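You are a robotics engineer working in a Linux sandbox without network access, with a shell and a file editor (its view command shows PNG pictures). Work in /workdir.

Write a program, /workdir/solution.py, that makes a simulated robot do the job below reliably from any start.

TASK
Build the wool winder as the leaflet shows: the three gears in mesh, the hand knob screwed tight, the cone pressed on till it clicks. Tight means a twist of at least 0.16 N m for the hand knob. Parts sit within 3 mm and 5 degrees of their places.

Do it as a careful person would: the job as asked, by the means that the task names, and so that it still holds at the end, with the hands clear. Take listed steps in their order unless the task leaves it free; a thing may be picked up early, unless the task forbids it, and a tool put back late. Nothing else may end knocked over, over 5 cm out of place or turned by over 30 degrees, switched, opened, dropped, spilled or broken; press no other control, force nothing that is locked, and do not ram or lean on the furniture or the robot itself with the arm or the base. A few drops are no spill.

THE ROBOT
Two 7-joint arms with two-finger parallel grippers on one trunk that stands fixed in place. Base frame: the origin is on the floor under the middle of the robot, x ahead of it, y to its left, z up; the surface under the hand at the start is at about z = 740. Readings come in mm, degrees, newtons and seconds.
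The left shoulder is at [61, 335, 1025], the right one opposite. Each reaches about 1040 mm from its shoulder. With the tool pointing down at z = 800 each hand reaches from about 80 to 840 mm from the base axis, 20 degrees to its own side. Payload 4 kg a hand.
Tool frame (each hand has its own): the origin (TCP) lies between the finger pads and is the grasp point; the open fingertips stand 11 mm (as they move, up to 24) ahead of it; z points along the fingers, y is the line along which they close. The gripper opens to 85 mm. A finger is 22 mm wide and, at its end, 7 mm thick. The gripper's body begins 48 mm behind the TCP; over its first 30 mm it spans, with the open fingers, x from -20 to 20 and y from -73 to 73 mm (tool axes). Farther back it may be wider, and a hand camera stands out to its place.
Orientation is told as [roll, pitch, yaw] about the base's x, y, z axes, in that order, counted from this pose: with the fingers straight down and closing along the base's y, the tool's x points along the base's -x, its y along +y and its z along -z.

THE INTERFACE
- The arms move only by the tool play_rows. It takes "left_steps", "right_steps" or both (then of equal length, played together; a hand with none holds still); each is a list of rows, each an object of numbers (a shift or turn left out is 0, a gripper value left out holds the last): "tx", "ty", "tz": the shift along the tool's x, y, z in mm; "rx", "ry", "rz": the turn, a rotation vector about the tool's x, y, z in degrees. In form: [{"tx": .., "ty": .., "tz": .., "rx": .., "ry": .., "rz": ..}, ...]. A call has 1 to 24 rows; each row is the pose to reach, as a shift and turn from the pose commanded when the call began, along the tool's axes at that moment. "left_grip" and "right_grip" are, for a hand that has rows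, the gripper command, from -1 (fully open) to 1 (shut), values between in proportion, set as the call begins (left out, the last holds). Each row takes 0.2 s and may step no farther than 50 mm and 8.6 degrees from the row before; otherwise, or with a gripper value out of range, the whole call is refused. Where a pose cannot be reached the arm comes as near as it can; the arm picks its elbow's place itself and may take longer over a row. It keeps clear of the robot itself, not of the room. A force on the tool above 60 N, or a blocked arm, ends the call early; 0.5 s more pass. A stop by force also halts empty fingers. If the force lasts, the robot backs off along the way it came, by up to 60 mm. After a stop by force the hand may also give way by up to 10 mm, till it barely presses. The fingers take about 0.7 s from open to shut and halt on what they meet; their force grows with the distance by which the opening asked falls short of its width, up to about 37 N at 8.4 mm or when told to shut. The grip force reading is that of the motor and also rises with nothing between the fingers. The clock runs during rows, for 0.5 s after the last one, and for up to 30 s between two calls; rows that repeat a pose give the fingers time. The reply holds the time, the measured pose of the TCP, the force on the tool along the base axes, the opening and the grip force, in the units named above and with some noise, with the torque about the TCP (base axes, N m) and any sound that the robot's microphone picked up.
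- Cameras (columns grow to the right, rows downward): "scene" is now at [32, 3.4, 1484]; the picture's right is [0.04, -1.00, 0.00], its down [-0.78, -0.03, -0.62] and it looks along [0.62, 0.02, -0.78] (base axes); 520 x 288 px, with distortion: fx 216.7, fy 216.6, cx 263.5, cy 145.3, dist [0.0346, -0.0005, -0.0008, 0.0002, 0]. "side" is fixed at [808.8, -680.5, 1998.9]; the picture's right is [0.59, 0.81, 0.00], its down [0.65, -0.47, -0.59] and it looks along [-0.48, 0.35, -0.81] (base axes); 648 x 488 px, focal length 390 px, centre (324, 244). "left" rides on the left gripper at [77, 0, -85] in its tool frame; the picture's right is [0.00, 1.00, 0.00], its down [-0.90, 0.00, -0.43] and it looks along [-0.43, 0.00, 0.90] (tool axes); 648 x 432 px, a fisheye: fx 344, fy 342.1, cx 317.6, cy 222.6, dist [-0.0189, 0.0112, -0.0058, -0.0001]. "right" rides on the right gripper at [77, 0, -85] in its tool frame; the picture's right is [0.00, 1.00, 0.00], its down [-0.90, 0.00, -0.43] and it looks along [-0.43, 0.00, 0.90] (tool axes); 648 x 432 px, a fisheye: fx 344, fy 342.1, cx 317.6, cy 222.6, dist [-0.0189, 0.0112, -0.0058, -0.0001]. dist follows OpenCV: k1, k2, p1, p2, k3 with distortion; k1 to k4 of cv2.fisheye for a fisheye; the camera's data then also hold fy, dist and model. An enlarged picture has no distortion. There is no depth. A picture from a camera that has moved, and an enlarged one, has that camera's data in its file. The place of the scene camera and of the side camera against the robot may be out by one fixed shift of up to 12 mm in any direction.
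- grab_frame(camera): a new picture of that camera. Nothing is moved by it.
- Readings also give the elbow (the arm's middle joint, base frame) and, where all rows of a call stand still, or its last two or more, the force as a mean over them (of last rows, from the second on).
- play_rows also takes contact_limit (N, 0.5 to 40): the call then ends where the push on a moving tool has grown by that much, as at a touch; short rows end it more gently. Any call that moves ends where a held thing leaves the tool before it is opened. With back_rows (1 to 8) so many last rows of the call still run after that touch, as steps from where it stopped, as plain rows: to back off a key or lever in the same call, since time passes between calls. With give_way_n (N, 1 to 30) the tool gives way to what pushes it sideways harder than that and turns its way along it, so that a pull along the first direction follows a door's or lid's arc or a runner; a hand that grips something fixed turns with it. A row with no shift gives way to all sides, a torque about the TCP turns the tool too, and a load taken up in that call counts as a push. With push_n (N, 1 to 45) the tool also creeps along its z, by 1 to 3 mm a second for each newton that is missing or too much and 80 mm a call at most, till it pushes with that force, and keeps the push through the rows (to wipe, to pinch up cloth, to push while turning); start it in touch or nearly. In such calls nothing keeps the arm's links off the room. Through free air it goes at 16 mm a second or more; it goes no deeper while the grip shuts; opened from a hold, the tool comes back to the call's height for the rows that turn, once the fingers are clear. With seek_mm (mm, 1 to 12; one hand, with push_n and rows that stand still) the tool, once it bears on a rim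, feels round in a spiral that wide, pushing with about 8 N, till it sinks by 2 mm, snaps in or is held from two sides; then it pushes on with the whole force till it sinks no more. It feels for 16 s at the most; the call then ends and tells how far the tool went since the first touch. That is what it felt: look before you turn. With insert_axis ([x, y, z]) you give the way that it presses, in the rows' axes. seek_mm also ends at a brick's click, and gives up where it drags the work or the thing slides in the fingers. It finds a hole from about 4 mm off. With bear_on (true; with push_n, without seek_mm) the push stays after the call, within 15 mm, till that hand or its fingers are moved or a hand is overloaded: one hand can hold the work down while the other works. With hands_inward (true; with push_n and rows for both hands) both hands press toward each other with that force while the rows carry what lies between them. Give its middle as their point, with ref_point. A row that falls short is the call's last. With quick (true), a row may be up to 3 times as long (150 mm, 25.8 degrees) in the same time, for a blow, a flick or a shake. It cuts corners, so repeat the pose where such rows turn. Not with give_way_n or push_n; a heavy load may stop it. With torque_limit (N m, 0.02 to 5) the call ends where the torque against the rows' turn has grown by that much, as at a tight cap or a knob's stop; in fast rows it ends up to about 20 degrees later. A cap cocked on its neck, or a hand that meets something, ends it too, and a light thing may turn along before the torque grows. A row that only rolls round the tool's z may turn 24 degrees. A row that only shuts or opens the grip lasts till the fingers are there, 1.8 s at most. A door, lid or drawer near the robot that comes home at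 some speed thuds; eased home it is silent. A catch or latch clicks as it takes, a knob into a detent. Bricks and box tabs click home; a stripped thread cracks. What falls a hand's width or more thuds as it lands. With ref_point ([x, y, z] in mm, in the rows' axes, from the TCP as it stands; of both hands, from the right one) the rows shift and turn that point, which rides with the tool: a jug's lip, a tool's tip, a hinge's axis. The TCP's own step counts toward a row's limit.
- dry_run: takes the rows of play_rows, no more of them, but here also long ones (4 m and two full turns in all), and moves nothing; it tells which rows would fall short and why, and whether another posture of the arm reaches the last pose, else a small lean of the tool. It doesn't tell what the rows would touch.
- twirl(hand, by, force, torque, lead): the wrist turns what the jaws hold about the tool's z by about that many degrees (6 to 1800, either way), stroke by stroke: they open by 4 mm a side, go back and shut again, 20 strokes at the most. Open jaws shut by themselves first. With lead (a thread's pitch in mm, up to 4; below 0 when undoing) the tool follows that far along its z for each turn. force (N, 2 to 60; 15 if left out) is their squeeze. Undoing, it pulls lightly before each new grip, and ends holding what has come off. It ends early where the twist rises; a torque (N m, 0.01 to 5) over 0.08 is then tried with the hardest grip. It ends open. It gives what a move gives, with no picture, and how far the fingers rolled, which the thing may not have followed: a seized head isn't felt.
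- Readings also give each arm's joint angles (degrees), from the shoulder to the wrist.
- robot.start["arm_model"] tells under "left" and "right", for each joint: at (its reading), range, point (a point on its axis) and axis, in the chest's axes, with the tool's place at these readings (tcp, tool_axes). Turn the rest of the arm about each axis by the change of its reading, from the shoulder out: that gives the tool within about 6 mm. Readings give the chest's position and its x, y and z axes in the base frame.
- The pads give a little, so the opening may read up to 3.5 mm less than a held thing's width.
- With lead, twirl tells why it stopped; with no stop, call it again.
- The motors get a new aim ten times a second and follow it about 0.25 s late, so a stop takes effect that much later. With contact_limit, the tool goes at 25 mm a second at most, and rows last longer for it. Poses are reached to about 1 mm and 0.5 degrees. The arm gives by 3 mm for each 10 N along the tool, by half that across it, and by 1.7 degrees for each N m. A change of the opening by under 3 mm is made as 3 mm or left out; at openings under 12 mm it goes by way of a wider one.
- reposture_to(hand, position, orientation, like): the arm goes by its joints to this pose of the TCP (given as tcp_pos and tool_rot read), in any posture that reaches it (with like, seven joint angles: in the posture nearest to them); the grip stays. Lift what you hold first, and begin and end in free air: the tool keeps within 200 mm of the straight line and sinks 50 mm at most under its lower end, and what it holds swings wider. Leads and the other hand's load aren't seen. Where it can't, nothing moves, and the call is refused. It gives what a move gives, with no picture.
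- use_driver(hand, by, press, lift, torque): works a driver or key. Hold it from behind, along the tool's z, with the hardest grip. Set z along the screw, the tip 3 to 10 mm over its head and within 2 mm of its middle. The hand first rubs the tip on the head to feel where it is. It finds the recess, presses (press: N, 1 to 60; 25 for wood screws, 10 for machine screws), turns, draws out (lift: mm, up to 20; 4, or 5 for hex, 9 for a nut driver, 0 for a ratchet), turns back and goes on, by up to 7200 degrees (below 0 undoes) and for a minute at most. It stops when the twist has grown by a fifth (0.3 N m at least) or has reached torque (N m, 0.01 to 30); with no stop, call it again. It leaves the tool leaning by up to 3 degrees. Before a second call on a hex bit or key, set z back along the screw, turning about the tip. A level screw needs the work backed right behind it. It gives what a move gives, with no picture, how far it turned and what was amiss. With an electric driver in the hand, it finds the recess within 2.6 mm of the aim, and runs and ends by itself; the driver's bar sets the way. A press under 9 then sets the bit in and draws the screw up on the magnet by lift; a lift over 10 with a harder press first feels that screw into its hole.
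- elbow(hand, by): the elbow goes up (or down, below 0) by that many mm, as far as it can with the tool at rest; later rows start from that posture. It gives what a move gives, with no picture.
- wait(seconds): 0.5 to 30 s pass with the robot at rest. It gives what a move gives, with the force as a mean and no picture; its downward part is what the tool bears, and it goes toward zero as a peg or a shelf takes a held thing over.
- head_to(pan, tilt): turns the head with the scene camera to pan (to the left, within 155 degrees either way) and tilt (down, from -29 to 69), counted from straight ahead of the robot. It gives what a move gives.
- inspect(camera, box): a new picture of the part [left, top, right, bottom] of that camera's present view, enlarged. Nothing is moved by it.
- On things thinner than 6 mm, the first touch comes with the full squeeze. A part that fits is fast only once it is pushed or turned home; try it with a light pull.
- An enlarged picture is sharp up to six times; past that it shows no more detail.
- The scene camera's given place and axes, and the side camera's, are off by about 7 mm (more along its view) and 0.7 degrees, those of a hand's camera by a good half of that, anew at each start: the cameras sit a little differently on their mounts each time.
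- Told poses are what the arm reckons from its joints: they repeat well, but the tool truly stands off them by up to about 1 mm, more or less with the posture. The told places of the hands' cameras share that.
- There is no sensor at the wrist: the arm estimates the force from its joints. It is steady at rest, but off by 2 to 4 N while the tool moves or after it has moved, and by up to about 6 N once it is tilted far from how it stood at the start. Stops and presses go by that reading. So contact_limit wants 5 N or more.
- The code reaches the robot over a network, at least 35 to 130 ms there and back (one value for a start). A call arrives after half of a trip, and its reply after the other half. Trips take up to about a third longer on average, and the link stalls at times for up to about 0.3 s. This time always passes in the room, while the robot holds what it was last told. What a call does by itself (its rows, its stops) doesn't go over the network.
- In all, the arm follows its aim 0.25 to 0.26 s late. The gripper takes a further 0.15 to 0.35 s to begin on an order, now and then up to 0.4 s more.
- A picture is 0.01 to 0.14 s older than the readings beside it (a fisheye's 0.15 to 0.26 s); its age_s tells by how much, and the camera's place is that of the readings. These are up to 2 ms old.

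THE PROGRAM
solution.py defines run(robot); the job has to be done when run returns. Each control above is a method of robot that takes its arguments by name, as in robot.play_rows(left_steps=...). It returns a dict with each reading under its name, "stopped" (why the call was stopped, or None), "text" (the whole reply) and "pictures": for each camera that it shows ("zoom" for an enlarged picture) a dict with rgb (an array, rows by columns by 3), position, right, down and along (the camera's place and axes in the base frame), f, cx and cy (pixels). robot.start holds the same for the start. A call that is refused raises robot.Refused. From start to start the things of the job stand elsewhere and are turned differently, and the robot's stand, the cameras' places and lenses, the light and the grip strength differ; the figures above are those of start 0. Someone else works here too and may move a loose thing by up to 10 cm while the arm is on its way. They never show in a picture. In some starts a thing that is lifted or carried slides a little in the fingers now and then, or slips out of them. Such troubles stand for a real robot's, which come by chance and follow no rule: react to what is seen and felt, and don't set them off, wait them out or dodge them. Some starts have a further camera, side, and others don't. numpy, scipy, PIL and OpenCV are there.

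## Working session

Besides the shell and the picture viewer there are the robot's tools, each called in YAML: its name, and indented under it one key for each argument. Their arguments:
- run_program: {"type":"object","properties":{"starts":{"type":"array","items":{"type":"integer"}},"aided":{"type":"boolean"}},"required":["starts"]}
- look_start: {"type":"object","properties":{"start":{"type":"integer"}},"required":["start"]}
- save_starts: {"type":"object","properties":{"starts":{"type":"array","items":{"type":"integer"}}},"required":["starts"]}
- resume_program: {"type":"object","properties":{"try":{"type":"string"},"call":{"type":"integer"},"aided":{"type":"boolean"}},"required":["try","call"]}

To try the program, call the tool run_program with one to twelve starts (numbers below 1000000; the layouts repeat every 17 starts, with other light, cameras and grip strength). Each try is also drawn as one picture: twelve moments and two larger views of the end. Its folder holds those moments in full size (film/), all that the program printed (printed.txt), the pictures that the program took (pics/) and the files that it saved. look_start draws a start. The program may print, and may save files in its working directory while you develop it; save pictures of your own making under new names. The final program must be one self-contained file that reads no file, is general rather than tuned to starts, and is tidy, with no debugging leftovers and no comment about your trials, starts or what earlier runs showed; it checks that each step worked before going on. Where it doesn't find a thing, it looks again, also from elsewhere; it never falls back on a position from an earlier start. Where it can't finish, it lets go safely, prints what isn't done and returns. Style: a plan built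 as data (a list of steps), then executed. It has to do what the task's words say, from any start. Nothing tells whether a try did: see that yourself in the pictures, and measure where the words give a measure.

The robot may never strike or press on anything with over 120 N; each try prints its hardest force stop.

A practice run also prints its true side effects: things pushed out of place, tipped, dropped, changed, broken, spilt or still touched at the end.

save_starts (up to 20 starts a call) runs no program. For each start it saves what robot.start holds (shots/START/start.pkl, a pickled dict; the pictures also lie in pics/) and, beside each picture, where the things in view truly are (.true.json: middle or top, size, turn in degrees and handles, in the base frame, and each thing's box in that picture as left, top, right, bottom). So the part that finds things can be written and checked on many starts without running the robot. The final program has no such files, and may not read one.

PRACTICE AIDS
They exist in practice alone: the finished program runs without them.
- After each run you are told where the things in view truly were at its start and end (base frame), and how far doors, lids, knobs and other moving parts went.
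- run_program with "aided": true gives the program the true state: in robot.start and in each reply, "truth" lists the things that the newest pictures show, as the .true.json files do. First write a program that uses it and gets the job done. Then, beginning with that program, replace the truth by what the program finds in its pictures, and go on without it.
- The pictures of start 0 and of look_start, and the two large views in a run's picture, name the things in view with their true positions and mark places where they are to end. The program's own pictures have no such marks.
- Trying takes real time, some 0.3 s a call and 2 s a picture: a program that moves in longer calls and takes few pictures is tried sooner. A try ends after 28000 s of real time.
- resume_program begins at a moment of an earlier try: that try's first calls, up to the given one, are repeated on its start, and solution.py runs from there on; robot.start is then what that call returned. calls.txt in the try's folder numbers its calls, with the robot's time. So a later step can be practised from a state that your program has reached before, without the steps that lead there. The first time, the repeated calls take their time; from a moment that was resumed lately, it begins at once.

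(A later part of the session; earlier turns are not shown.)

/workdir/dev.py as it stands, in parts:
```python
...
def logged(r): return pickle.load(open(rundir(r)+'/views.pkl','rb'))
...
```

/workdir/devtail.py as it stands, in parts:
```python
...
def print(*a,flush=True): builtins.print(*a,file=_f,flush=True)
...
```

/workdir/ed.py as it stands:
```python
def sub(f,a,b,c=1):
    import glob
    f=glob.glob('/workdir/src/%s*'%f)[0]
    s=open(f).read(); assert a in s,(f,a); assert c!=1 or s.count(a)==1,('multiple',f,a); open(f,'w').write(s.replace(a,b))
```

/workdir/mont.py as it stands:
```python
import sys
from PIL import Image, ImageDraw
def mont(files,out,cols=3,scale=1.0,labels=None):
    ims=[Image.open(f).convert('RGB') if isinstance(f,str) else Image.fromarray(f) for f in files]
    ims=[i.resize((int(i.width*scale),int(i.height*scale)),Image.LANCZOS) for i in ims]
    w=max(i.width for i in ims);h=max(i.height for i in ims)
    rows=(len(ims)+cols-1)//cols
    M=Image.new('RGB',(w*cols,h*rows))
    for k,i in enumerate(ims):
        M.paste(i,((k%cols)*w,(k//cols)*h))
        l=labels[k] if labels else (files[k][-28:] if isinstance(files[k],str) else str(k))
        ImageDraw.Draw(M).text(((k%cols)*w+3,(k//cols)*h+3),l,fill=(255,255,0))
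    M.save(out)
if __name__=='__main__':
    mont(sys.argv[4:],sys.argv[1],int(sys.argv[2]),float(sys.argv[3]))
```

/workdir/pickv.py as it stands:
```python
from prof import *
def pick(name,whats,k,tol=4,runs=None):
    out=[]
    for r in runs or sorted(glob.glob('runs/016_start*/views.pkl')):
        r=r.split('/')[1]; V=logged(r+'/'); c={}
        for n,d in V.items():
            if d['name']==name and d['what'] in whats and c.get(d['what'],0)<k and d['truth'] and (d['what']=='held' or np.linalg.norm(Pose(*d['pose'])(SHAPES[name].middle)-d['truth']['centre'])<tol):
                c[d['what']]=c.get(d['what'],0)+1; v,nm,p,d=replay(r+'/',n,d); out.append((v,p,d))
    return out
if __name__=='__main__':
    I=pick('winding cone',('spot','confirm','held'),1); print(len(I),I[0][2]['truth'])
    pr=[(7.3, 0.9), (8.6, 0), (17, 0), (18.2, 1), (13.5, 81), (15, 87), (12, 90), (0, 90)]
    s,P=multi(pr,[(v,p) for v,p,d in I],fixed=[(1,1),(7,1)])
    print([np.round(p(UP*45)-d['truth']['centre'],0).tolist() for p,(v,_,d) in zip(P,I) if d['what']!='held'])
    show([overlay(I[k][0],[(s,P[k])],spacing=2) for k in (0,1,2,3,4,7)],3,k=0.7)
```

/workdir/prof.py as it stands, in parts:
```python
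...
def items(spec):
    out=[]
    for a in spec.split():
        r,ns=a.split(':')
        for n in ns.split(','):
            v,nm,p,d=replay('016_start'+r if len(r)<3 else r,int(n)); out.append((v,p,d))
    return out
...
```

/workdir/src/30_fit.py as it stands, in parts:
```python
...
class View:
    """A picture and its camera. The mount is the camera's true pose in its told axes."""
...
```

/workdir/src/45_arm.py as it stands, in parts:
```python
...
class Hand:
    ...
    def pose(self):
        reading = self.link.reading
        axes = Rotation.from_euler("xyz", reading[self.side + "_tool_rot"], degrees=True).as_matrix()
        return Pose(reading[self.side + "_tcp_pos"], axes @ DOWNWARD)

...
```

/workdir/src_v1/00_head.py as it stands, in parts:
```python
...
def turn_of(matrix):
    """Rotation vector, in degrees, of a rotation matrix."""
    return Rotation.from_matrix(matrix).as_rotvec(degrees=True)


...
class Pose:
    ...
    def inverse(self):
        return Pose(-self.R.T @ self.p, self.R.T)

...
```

View /workdir/start0/pics/000_side.png

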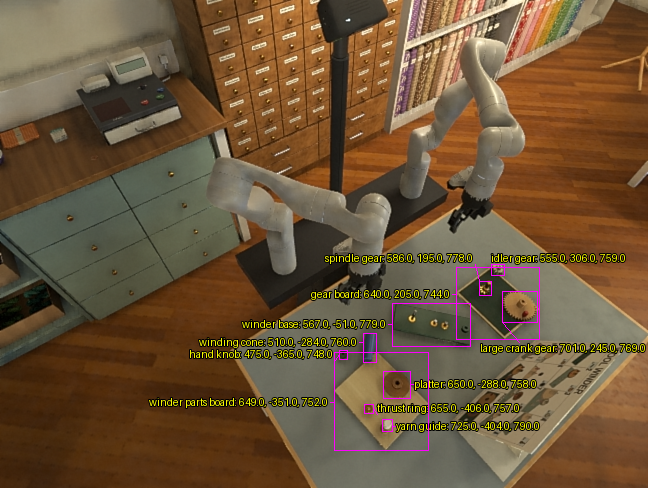

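```bash
cd /workdir; cat dev.py mock.py ov.py ev1.py ev2.py; ls runs | tail -30; ls shots
```

```text
import glob, pickle, json, time
exec(''.join(open(f).read() for f in sorted(glob.glob('/workdir/src/*.py'))))
VERB=[True]
def log(*a,view=None):
    if VERB[0]: print(*[round(float(x),2) if isinstance(x,(float,np.floating)) else x for x in a])
from PIL import Image
from mont import mont
np.set_printoptions(precision=2,suppress=True,linewidth=150)
NAME={'winder base':'base','large crank gear':'crank gear'}
def overlay(view,items,k=1,gam=0.7,spacing=1.0):
    im=(255*(view.rgb/255.)**gam).astype(np.uint8)
    im=cv2.resize(im,None,fx=k,fy=k,interpolation=cv2.INTER_CUBIC)
    for shape,pose in items:
        P,_=shape.edges(pose.local(view.camera.p),spacing)
        P=pose(P); P=P[view.shows(P)]
        for u,v in view.project(P): cv2.circle(im,(int(round(((u+.5)*k-.5)*16)),int(round(((v+.5)*k-.5)*16))),12,(255,0,255),-1,cv2.LINE_AA,4)
    return im
def fit_profile(shape,pose,views,blurs=(1.0,0.7,0.5,0.3,0.3,0.2,0.15,0.15),sig=1.0,fix_pose=(3,3,.01,.001,.001,1),free_at=False):
    """dev only: frees the lathe profiles and tooth sizes"""
    for blur in blurs:
        sol=shape.solids; idx=[];n=6+3*len(views)
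        for s in sol:
            idx.append(n); n+= (2*len(s.profile)+2) if isinstance(s,Lathe) else (2*len(s.flank)+2 if isinstance(s,Teeth) else 3)
        spread=np.full(n,sig*.5); spread[:6]=fix_pose; spread[6:6+3*len(views)]=0.25
        H=np.diag(spread**-2.);g=np.zeros(n)
        drift=getattr(fit_profile,'drift',None)
        if drift is None or len(drift)!=len(views) or blur==blurs[0]: drift=np.zeros((len(views),3))
        g[6:6+3*len(views)]=-drift.ravel()/.25**2
        for k,v in enumerate(views):
            ps=pose.shifted(drift[k]); t=Trace(v,shape,ps,max(3*blur,1))
            if not t.usable: continue
            W,G,gap,w=t.pull(ps,blur); Gl=G@pose.R
            J=np.zeros((len(gap),n)); J[:,:3]=G; J[:,6+3*k:9+3*k]=G; J[:,3:6]=np.cross(W-pose.p,G)*math.radians(1)
            for i,p in enumerate(t.points):
                for s,o in zip(sol,idx):
                    if isinstance(s,Lathe):
                        q=p-s.at; r=math.hypot(*q[:2]); u=np.r_[q[:2]/r,0]; x=np.array([r,q[2]])
                        A,B=s.profile[:-1],s.profile[1:]; d=B-A; f=np.clip(((x-A)*d).sum(1)/(d*d).sum(1),0,1); e=np.linalg.norm(A+f[:,None]*d-x,axis=1); j=e.argmin()
                        if e[j]<1e-4:
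                            for jj,ww in ((j,1-f[j]),(j+1,f[j])):
                                J[i,o+2*jj]+=ww*Gl[i]@u; J[i,o+2*jj+1]+=ww*Gl[i,2]
                            if free_at or s.at.any(): J[i,o+2*len(s.profile)]=Gl[i,0]
                            break
                    elif isinstance(s,Teeth):
                        r=math.hypot(*p[:2])
                        if r>s.root-.3 and s.low-1e-6<=p[2]<=s.high+1e-6:
                            u=np.r_[p[:2]/r,0]; a=wrap(math.atan2(p[1],p[0]),2*np.pi/s.count); tt=np.cross(UP,u)*np.sign(a)
                            for jj in range(len(s.flank)):
                                ww=np.interp(r,s.flank[:,0],np.eye(len(s.flank))[jj])
                                J[i,o+2*jj]=ww*Gl[i]@u; J[i,o+2*jj+1]=ww*Gl[i]@tt
                            if p[2]>s.high-1e-6: J[i,o+2*len(s.flank)]=Gl[i,2]
                            break
                    else:
                        ex=abs(abs(p[0])-s.half[0])<1e-6; ey=abs(abs(p[1])-s.half[1])<1e-6
                        if ex or ey:
                            J[i,o+(0 if ex else 1)]=Gl[i,0 if ex else 1]*np.sign(p[0 if ex else 1]); J[i,o+2]=Gl[i,2]*(p[2]>1); break
            H+=J.T@(J*w[:,None])*4; g+=J.T@(gap*w)*4
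        d=np.linalg.solve(H,g); pose=pose.turned(turn(d[3:6])).shifted(d[:3]); fit_profile.drift=drift+d[6:6+3*len(views)].reshape(-1,3)
        new=[]
        for s,o in zip(sol,idx):
            if isinstance(s,Lathe):
                m=len(s.profile); pr=s.profile+d[o:o+2*m].reshape(-1,2); pr[s.profile[:,0]==0,0]=0
                new.append(Lathe(pr,(s.at[0]+d[o+2*m],0)))
            elif isinstance(s,Teeth):
                m=len(s.flank); new.append(Teeth(s.count,s.flank+d[o:o+2*m].reshape(-1,2),s.low,s.high+d[o+2*m]))
            else: new.append(Slab(*(2*(s.half+d[o:o+2])),s.high+d[o+2]))
        shape=Shape(*new)
    for s in shape.solids:
        if isinstance(s,Lathe): print('  L',round(s.at[0],2),[tuple(np.round(x,1).tolist()) for x in s.profile])
        elif isinstance(s,Teeth): print('  T',s.flank.round(2).tolist(),round(s.high,2))
        else: print('  S',s.half*2,s.high)
    return shape,pose
def rims(view,pose,rmax,zmin,zmax,top=14,step=0.1):
    gx=cv2.Sobel(view.tone,cv2.CV_32F,1,0)/4; gy=cv2.Sobel(view.tone,cv2.CV_32F,0,1)/4
    rs=np.arange(2,rmax,step); zs=np.arange(zmin,zmax,step); a=np.linspace(0,2*np.pi,90,endpoint=False)
    A=np.zeros((len(zs),len(rs)))
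    u=np.c_[np.cos(a),np.sin(a),0*a]; t=np.c_[-np.sin(a),np.cos(a),0*a]
    for i,z in enumerate(zs):
        P=rs[:,None,None]*u+UP*z
        px=view.project(pose(P)); tg=unit(view.project(pose(P+.05*t))-px); px=px.astype(np.float32)
        X=cv2.remap(gx,px,None,cv2.INTER_LINEAR);Y=cv2.remap(gy,px,None,cv2.INTER_LINEAR)
        n=np.linalg.norm(X*tg[...,1:2]-Y*tg[...,0:1],axis=2); l=np.linalg.norm(X*tg[...,0:1]+Y*tg[...,1:2],axis=2)
        e=np.maximum(n-2*l,0); A[i]=(e/(e+.12)).mean(1)
    M=cv2.dilate(A,np.ones((7,7))); pk=np.argwhere((A==M)); pk=sorted(pk,key=lambda p:-A[tuple(p)])[:top]
    print('   ',' '.join('(%.1f,%.1f):%.2f'%(rs[j],zs[i],A[i,j]) for i,j in sorted(pk,key=lambda p:p[0])))
NAME['winder parts board']='parts board'; NAME['wool winder leaflet']='leaflet'
def truth(s):
    T={}
    for f in glob.glob(f'/workdir/shots/{s}/pics/*.true.json'):
        for t in json.load(open(f))['things']: T[NAME.get(t['name'],t['name'])]=t
    return T
def survey(L):
    d=pickle.load(open(glob.glob(f'/workdir/runs/01[23]_start{L+17}/survey.pkl')[0],'rb'))
    st=pickle.load(open(f'/workdir/shots/{L}/start.pkl','rb'))
    T=truth(L)
    for t in d['truth'] or []: T.setdefault(NAME.get(t['name'],t['name']),t)
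    views={k:View(d[k]) for k in ('scene','zoom0','zoom1','left','right')}
    for h in HANDS:
        views[h].blockers=[(fingers(85),Pose(*d[h+'_pose']))]
        v=View(st['pictures'][h]); R=Rotation.from_euler('xyz',st[h+'_tool_rot'],degrees=True).as_matrix()@DOWNWARD
        v.blockers=[(fingers(85),Pose(st[h+'_tcp_pos'],R))]; views['s'+h]=v
    return views,T

def rundir(r): return (glob.glob('/workdir/runs/%s'%r.rstrip('/')) or glob.glob('/workdir/runs/%s*'%r))[0]
def logged(r): return pickle.load(open(rundir(r)+'/views.pkl','rb'))
def pngs(r): return sorted((f for f in glob.glob(rundir(r)+'/pics/*.png') if '/000_' not in f),key=lambda f:int(f.split('/')[-1].split('_')[0]))
def replay(r,n,d=None):
    d=d or logged(r)[n]; pic=dict(d['pic']); pic['rgb']=np.array(Image.open(pngs(r)[d['call']]).convert('RGB'))
    v=View(pic,Pose(*d['mount']) if d['mount'] else None); v.told=Pose(*d['told']); v.remount()
    v.blockers=[(SHAPES[b] if isinstance(b,str) else fingers(round(b)),Pose(p,R)) for b,p,R in d['blockers']]
    return v,d['name'],Pose(*d['pose']),d
def picview(r,n,mount=None,cam='zoom'):
    pic=json.load(open('%s/pics/%03d_%s.json'%(rundir(r),n,cam))); pic['rgb']=np.array(Image.open('%s/pics/%03d_%s.png'%(rundir(r),n,cam)).convert('RGB'))
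    return View(pic,mount)
def show(ims,cols=2,f='/workdir/v/a.png',k=1.0):
    ims=[cv2.resize(i,None,fx=k,fy=k,interpolation=cv2.INTER_AREA) if k!=1 else i for i in ims]
    h=max(i.shape[0] for i in ims); w=max(i.shape[1] for i in ims); out=np.zeros((h*((len(ims)+cols-1)//cols),w*cols,3),np.uint8)
    for j,i in enumerate(ims): out[j//cols*h:j//cols*h+i.shape[0],j%cols*w:j%cols*w+i.shape[1]]=i
    Image.fromarray(out).save(f)
from dev import *
class R:
    Refused=Exception
    def __init__(s,L): s.start=pickle.load(open(f'shots/{L}/start.pkl','rb'))
def mock(L):
    b=Builder(R(L)); views,T=survey(L)
    for n in ('base','gear board','parts board','leaflet'):
        if n in T: b.bench.places[n]=Pose(np.r_[T[n]['centre'][:2],TABLE],turn(UP*T[n]['yaw']))
    if 'leaflet' not in T: b.bench.places['leaflet']=Survey(list(views.values())).sweep('leaflet')[0]
    b.finder.survey=b.finder.survey_of(list(views.values()))
    return b,T
from dev import *
import sys
fs=[glob.glob('runs/%s/o%03d_*'%(a.split(':')[0],int(n)))[0] for a in sys.argv[3:] for n in a.split(':')[1].split(',')]
mont(fs,'v/a.png',int(sys.argv[1]),float(sys.argv[2]),labels=[f[5:] for f in fs])
from pickv import *
VERB[0]=False
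rng=np.random.default_rng(1)
for name in PARTS:
    I=[i for i in pick(name,('confirm','held'),2,tol=6)][:36]; sh=SHAPES[name]; R=[]; t0=time.time()
    for v,p,d in I:
        if d['what']=='held': v.blockers=v.blockers[:1]
        ref,m0=best_fit(sh,p,v,(4,4,4,6,6,6)); 
        ref2,m02=best_fit(sh,ref,v,(4,4,4,6,6,6))
        if m02>m0: ref,m0=ref2,m02
        st=ref.turned(turn(rng.normal(size=3)*2),ref(sh.middle)).shifted(rng.normal(size=3)*1.0)
        a,ma=fit(sh,st,[v],(4,4,3,4,4,6),(2,1.2,.7,.3,.15)); b,mb=best_fit(sh,st,v,(4,4,3,4,4,6),(2,1.2,.7))
        e=lambda q:max(np.linalg.norm(q(sh.middle)-ref(sh.middle)),angle_between(q.axis,ref.axis)/2)
        te=abs(ref.tilt-d['truth']['tilt']) if d['what']!='held' else 0
        R.append((m0,ma,mb,e(a),e(b),te))
    R=np.array(R); print(name,len(R),'match',np.percentile(R[:,0],[0,10,50]),'old bad',(R[:,3]>1).sum(),'new bad',(R[:,4]>1).sum(),R[R[:,4]>1][:,[0,2,4]].round(2).tolist(),'tilt err',np.sort(R[:,5])[-3:],'%.2fs'%((time.time()-t0)/len(R)/3.3),flush=True)
from dev import *
import sys
VERB[0]=False
def job(a):
    r,n,d=a; v,name,p,d=replay(r,n,d); sh=SHAPES[name]; point=[x for x in d['args'] if isinstance(x,np.ndarray)][0]; t0=time.time()
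    c=np.array(d['truth']['centre']); reach=0.7*sh.size+10
    pose,m=identify(name,v,point,reach,TABLE+6)
    inview=np.linalg.norm(v.project(c)-v.project(point))/v.scale(point)<reach*1.2
    return r,n,name,bool(inview),float(np.linalg.norm(pose(sh.middle)-c)),abs(pose.tilt-d['truth']['tilt']),m,pose.tilt,pose(sh.cloud)[:,2].min()-TABLE,time.time()-t0
if __name__=='__main__':
    from multiprocessing import Pool
    J=[]
    for r in sorted(glob.glob(sys.argv[1]+'/views.pkl')):
        r=r.split('/')[1]; seen=set()
        for n,d in logged(r).items():
            if d['what']=='spot' and d['truth']:
                k=(d['name'],*np.round([x for x in d['args'] if isinstance(x,np.ndarray)][0][:2]/20),*np.round(d['told'][0]/60))
                if k not in seen: seen.add(k); J.append((r,n,d))
    print(len(J)); R=Pool(2).map(job,J,4); pickle.dump(R,open('ev2.pkl','wb'))
    for name in PARTS:
        T=[x for x in R if x[2]==name and x[4]<7 and x[5]<8]; F=[x for x in R if x[2]==name and not(x[4]<7 and x[5]<8)]
        print(name,'true',len(T),np.sort([x[6] for x in T])[:5],'false',len(F),[(x[0][9:],x[1],round(x[6],2),round(x[4]),round(x[8])) for x in sorted(F,key=lambda x:-x[6])[:5]],'missed',[(x[0][9:],x[1],round(x[6],2)) for x in F if x[3]])
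    print(np.mean([x[-1] for x in R]))
012_start20
012_start21
012_start22
012_start23
012_start24
012_start25
013_start26
013_start27
013_start28
013_start29
013_start30
013_start31
013_start32
013_start33
014_start13
015_start0
015_start2
016_start0
016_start1
016_start10
016_start12
016_start13
016_start14
016_start15
016_start16
016_start3
016_start4
016_start7
016_start8
017_start17
0
1
10
11
12
13
14
15
16
2
3
4
5
6
7
8
9
```

```bash
cd /workdir; python3 - <<'E'
from dev import *
for r in ('016_start3','016_start10'):
    L=logged(r)
    print(r,[ (n,d['name'][:5],np.round(d['told'][0],1).tolist()) for n,d in L.items() if d['what']=='held'][:14])
E
grep -n "knob" runs/016_start10/log.txt | head -30; grep -n -A12 "twirl" runs/016_start10/log.txt | cut -c1-220 | head -50
```

```text
016_start3 [(58, 'crank', [76.4, -0.4, -84.9]), (60, 'crank', [76.1, -0.0, -84.6]), (61, 'crank', [76.1, -0.4, -85.2]), (68, 'idler', [76.2, -0.6, -84.7]), (86, 'idler', [76.2, 0.1, -84.9]), (89, 'idler', [76.1, -0.1, -84.7]), (90, 'idler', [76.1, 0.3, -85.1]), (97, 'spind', [76.0, -0.1, -84.9]), (100, 'spind', [76.0, -0.2, -84.8]), (101, 'spind', [76.5, -0.1, -84.9]), (108, 'thrus', [77.0, 0.1, -83.8]), (110, 'thrus', [77.0, 0.6, -83.7]), (111, 'thrus', [77.1, 0.6, -83.5]), (118, 'hand ', [77.1, 0.2, -83.4])]
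016_start10 [(63, 'crank', [76.6, -0.9, -82.1]), (65, 'crank', [76.6, -0.6, -82.6]), (66, 'crank', [77.0, -0.7, -82.5]), (73, 'idler', [76.1, -0.7, -82.5]), (76, 'idler', [76.9, -0.6, -82.7]), (77, 'idler', [76.6, -0.6, -82.4]), (84, 'spind', [76.6, -0.9, -82.3]), (87, 'spind', [76.5, -0.9, -82.5]), (88, 'spind', [76.7, -0.6, -82.4]), (95, 'thrus', [77.5, 0.7, -84.5]), (97, 'thrus', [76.1, 0.6, -85.2]), (98, 'thrus', [76.5, 0.8, -84.9]), (107, 'hand ', [76.5, 1.1, -85.3]), (108, 'hand ', [77.8, 0.7, -84.9])]
38:#35 c61 t149   cand hand knob [814.5  268.25 745.42] 11.29 0.6 3.32 
39:#36 c61 t149   cand hand knob [813.48 269.67 746.83] 0.08 0.65 3.95 
40:#37 c61 t149   cand hand knob [814.48 268.23 745.34] 11.24 0.59 3.26 
41:#38 c61 t149   cand hand knob [814.64 268.43 745.13] 10.49 0.57 3.03 
42:#39 c61 t149 spot hand knob 0.43 [812. 264. 758.] [813.48 269.67 746.83] 0.08 0.65  |err [-1. -0. -1.] tilt 0
110:#103 c152 t302 grasp hand knob left ('end', 9.5, 12) [165.    11.93  -0.02] 51.79 2.59 None 
111:#104 c155 t308 confirm hand knob [813.49 269.37 739.99] 0.0 [ 0.02 -0.31  1.16] -0.9 0.62  |err [-1. -1. -0.] tilt 0
112:#105 c158 t320 confirm hand knob [813.33 269.35 740.  ] 0.0 [-0.16 -0.02  0.  ] -0.35 0.65  |err [-1. -1. -0.] tilt 0
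116:#109 c165 t335 put down hand knob stopped in row 12 (left hand): the force on the tool changed by as much as was asked; the commanded pose now lies on the row's line, as far along as the tool got [560.58  79.38 740.15] 0.15 [ 1.3 -1.   1.4] 
117:#110 c170 t341 confirm hand knob [560.99  79.13 739.99] 0.0 [ 0.61 -0.24 -1.15] -0.73 0.58  |err [-1. -1. -0.] tilt 0
118:#111 c170 t341 grasp hand knob right ('end', 4, 0) [-45.   0.   0.] 51.79 0.72 None 
119:#112 c175 t356 confirm hand knob [561.11  79.84 740.  ] 0.0 [0.12 0.71 0.  ] -0.74 0.62  |err [-1. -0. -0.] tilt 0
120:#113 c178 t360 confirm hand knob [562.08  78.87 738.96] 5.99 [ 0.97 -0.97 -1.04] 0.0 0.43  |err [-1. -1. -1.] tilt 0
121:hand knob: it lies otherwise than was thought
122:#114 c179 t362 grasp hand knob right ('end', 4, 0) [-45.    -5.99   0.  ] 51.79 0.31 None 
123:#115 c181 t364 confirm hand knob [562.76  78.61 738.3 ] 7.67 [ 0.67 -0.25 -0.66] 0.0 0.4  |err [-0. -1. -2.] tilt 0
124:#116 c184 t369 confirm hand knob [562.29  78.54 738.1 ] 5.27 [-0.47 -0.08 -0.2 ] 0.0 0.41  |err [-0. -1. -2.] tilt 0
135:#127 c201 t574 POST hand knob [ 2.3  -0.09 -5.26] 10.03 28.58 0.26 0.35  |err [ 0. -0. -5.] tilt 0
136:#128 c207 t587   cand hand knob [490.97 467.33 748.72] 60.71 0.04 -2.19 
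137:#129 c207 t587   cand hand knob [486.87 467.87 753.06] 69.77 0.04 -2.23 
138:#130 c207 t587   cand hand knob [488.47 464.97 755.07] 24.34 0.03 -2.07 
139:#131 c207 t587   cand hand knob [489.18 466.37 753.93] 63.02 0.03 -2.31 
140:#132 c207 t587   cand hand knob [490.54 466.37 753.08] 36.41 0.04 -2.12 
141:#133 c207 t587   cand hand knob [488.93 464.92 752.46] 30.37 0.04 -2.14 
142:#134 c207 t587   cand hand knob [490.64 466.77 749.56] 53.07 0.04 -2.21 
143:#135 c207 t587   cand hand knob [487.6  467.15 751.95] 31.28 0.04 -2.11 
144:#136 c207 t587 spot hand knob 0.4 [500. 440. 758.] [488.47 464.97 755.07] 24.34 0.03  |err [-204.  589.  -57.] tilt 0
145:#137 c209 t590   cand hand knob [480.44 373.7  759.34] 70.09 0.04 -1.97 
146:#138 c209 t590   cand hand knob [479.85 372.55 752.84] 64.66 0.04 -2.28 
147:#139 c209 t590   cand hand knob [490.37 371.98 753.46] 68.88 0.03 -2.35 
132:#124 c195 t450 twirl  -0.44 41.6 900.0 
133:#125 c196 t516 twirl  -4.29 40.3 800.0 
134:#126 c197 t570 twirl the twist at the wrist rose to the torque asked for -5.95 41.6 425.0 
135-#127 c201 t574 POST hand knob [ 2.3  -0.09 -5.26] 10.03 28.58 0.26 0.35  |err [ 0. -0. -5.] tilt 0
136-#128 c207 t587   cand hand knob [490.97 467.33 748.72] 60.71 0.04 -2.19 
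137-#129 c207 t587   cand hand knob [486.87 467.87 753.06] 69.77 0.04 -2.23 
138-#130 c207 t587   cand hand knob [488.47 464.97 755.07] 24.34 0.03 -2.07 
139-#131 c207 t587   cand hand knob [489.18 466.37 753.93] 63.02 0.03 -2.31 
140-#132 c207 t587   cand hand knob [490.54 466.37 753.08] 36.41 0.04 -2.12 
141-#133 c207 t587   cand hand knob [488.93 464.92 752.46] 30.37 0.04 -2.14 
142-#134 c207 t587   cand hand knob [490.64 466.77 749.56] 53.07 0.04 -2.21 
143-#135 c207 t587   cand hand knob [487.6  467.15 751.95] 31.28 0.04 -2.11 
144-#136 c207 t587 spot hand knob 0.4 [500. 440. 758.] [488.47 464.97 755.07] 24.34 0.03  |err [-204.  589.  -57.] tilt 0
145-#137 c209 t590   cand hand knob [480.44 373.7  759.34] 70.09 0.04 -1.97 
146-#138 c209 t590   cand hand knob [479.85 372.55 752.84] 64.66 0.04 -2.28 
```

```bash
cd /workdir; grep -h "twirl" runs/016_start*/log.txt | cut -c1-200; grep -h "POST hand knob" runs/016_start*/log.txt | cut -c1-200; grep -h -i "twirl" runs/016_start10/calls.txt | cut -c1-600
```

```text
#107 c163 t388 twirl  4.52 41.1 900.0 
#108 c164 t450 twirl  2.02 41.1 810.0 
#109 c165 t503 twirl the twist at the wrist rose to the torque asked for 0.43 41.1 450.0 
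#110 c166 t374 twirl  3.95 41.3 900.0 
#111 c167 t437 twirl  1.26 41.3 810.0 
#112 c168 t489 twirl the twist at the wrist rose to the torque asked for -0.75 41.5 450.0 
#124 c195 t450 twirl  -0.44 41.6 900.0 
#125 c196 t516 twirl  -4.29 40.3 800.0 
#126 c197 t570 twirl the twist at the wrist rose to the torque asked for -5.95 41.6 425.0 
#221 c282 t558 twirl  4.02 40.8 900.0 
#222 c283 t622 twirl  0.72 40.8 810.0 
#223 c284 t674 twirl the twist at the wrist rose to the torque asked for -1.29 40.0 450.0 
#123 c177 t391 twirl  4.41 41.1 900.0 
#124 c178 t454 twirl  1.71 41.1 810.0 
#125 c179 t506 twirl the twist at the wrist rose to the torque asked for 0.47 41.1 450.0 
#219 c313 t645 twirl  4.17 41.6 810.0 
#220 c314 t706 twirl  2.67 41.3 720.0 
#221 c315 t773 twirl the twist at the wrist rose to the torque asked for 2.7 41.3 630.0 
#138 c175 t415 twirl  3.58 41.2 900.0 
#139 c176 t478 twirl  1.16 41.2 800.0 
#140 c177 t530 twirl the twist at the wrist rose to the torque asked for 0.79 41.2 450.0 
#109 c158 t374 twirl  4.71 40.8 810.0 
#110 c159 t447 twirl  2.42 40.8 900.0 
#111 c160 t500 twirl the twist at the wrist rose to the torque asked for 0.52 40.0 450.0 
#110 c169 t508 POST hand knob [ 0.17 -0.1  -0.49] 0.54 -148.4 0.71 0.45  |err [ 1. -1. -0.] tilt 0
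#113 c172 t493 POST hand knob [ 0.67 -0.01  0.36] 0.66 -272.58 0.61 0.47  |err [ 2. -0.  0.] tilt 0
#127 c201 t574 POST hand knob [ 2.3  -0.09 -5.26] 10.03 28.58 0.26 0.35  |err [ 0. -0. -5.] tilt 0
#224 c288 t679 POST hand knob [-0.   -0.09 -0.44] 0.2 -78.08 0.66 0.44  |err [ 0. -0. -0.] tilt 0
#126 c183 t512 POST hand knob [ 0.8  -0.44 -0.06] 0.88 -70.21 0.61 0.54  |err [ 1.  0. -0.] tilt 0
#222 c319 t778 POST hand knob [-0.07 -0.16 -1.14] 0.72 165.99 0.64 0.41  |err [ 1. -0. -1.] tilt 0
#141 c181 t534 POST hand knob [ 0.53 -0.09 -0.61] 0.68 -321.24 0.61 0.46  |err [-0. -0. -1.] tilt 0
#112 c164 t504 POST hand knob [ 0.47 -0.52  0.1 ] 0.6 248.73 0.69 0.43  |err [-0.  0.  0.] tilt 0
195 450.0 s twirl
196 516.0 s twirl
197 569.6 s twirl
```

```bash
cd /workdir; python3 - <<'E'
from ed import sub
# ---- search
sub('35','match *= min(length / (7 * shape.size), 1.0)','match *= min(length / (5 * shape.size), 1.0)')
# ---- arm
sub('45','''        view = View(picture, self.mount, frame)
        view.blockers''','''        lens = self.pose.inverse() * View(picture).told
        if self.holds:
            self.grasp = lens * self.lens.inverse() * self.grasp
        self.lens = lens
        view = View(picture, self.mount, frame)
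        view.blockers''')
E
python3 - <<'E'
import sys; sys.path.insert(0,'/workdir')
from dev import *
L=logged('016_start3')
for n,d in L.items():
    if d['what']=='held': print(n, d['told'][0].round(1), turn_of(d['told'][1]).round(2), d['pic'].keys() if n<59 else '')
E
```

```text
58 [ 76.4  -0.4 -84.9] [-19.99 -20.06  88.33] dict_keys(['position', 'right', 'down', 'along', 'f', 'cx', 'cy', 'age_s', '_call'])
60 [ 76.1  -0.  -84.6] [-19.98 -20.05  88.43] 
61 [ 76.1  -0.4 -85.2] [-19.97 -20.05  88.38] 
68 [ 76.2  -0.6 -84.7] [-19.97 -20.04  88.43] 
86 [ 76.2   0.1 -84.9] [-19.94 -20.01  88.42] 
89 [ 76.1  -0.1 -84.7] [-19.98 -20.06  88.41] 
90 [ 76.1   0.3 -85.1] [-19.95 -19.97  88.43] 
97 [ 76.   -0.1 -84.9] [-19.98 -20.04  88.35] 
100 [ 76.   -0.2 -84.8] [-19.93 -19.98  88.41] 
101 [ 76.5  -0.1 -84.9] [-20.04 -20.    88.42] 
108 [ 77.    0.1 -83.8] [-19.97 -19.96  88.37] 
110 [ 77.    0.6 -83.7] [-19.95 -19.99  88.42] 
111 [ 77.1   0.6 -83.5] [-19.95 -19.98  88.39] 
118 [ 77.1   0.2 -83.4] [-20.04 -19.97  88.37] 
120 [ 77.    0.6 -83.6] [-20.02 -20.01  88.42] 
121 [ 77.3   0.5 -83.6] [-19.99 -20.02  88.44] 
131 [ 76.7  -0.6 -83.4] [-19.97 -19.99  88.42] 
133 [ 76.9  -0.5 -83.7] [-19.96 -19.96  88.4 ] 
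134 [ 76.9  -0.5 -83.7] [-19.97 -19.96  88.42] 
141 [ 77.1   0.1 -84. ] [-19.99 -19.99  88.42] 
143 [ 75.9   0.2 -84.1] [-19.96 -19.9   88.37] 
144 [ 76.3   0.5 -84.2] [-20.03 -20.    88.36] 
156 [ 76.8   0.2 -83.5] [-19.97 -20.01  88.39] 
158 [ 77.8   0.5 -84.4] [-19.92 -20.02  88.41] 
159 [ 77.8   0.5 -84.6] [-19.98 -19.93  88.4 ] 
160 [ 77.9   0.4 -84.1] [-20.04 -20.04  88.35] 
201 [ 77.    0.5 -83.7] [-20.   -19.94  88.44] 
202 [ 77.1   0.6 -83.7] [-20.02 -19.95  88.39] 
203 [ 76.7   0.5 -83.8] [-20.   -19.9   88.39] 
250 [ 77.    0.2 -83.8] [-19.96 -19.99  88.35] 
251 [ 77.    0.5 -83.7] [-20.04 -19.96  88.44] 
252 [ 76.9   0.5 -83.9] [-20.02 -20.02  88.44] 
289 [ 77.1   0.5 -83.7] [-20.03 -20.03  88.43] 
290 [ 76.7   0.5 -83.9] [-20.01 -20.    88.43] 
291 [ 76.8   0.5 -83.7] [-20.   -20.    88.39] 
298 [ 76.8  -0.5 -83.8] [-19.95 -19.97  88.37] 
299 [ 76.8  -0.6 -83.9] [-19.94 -20.02  88.37] 
```

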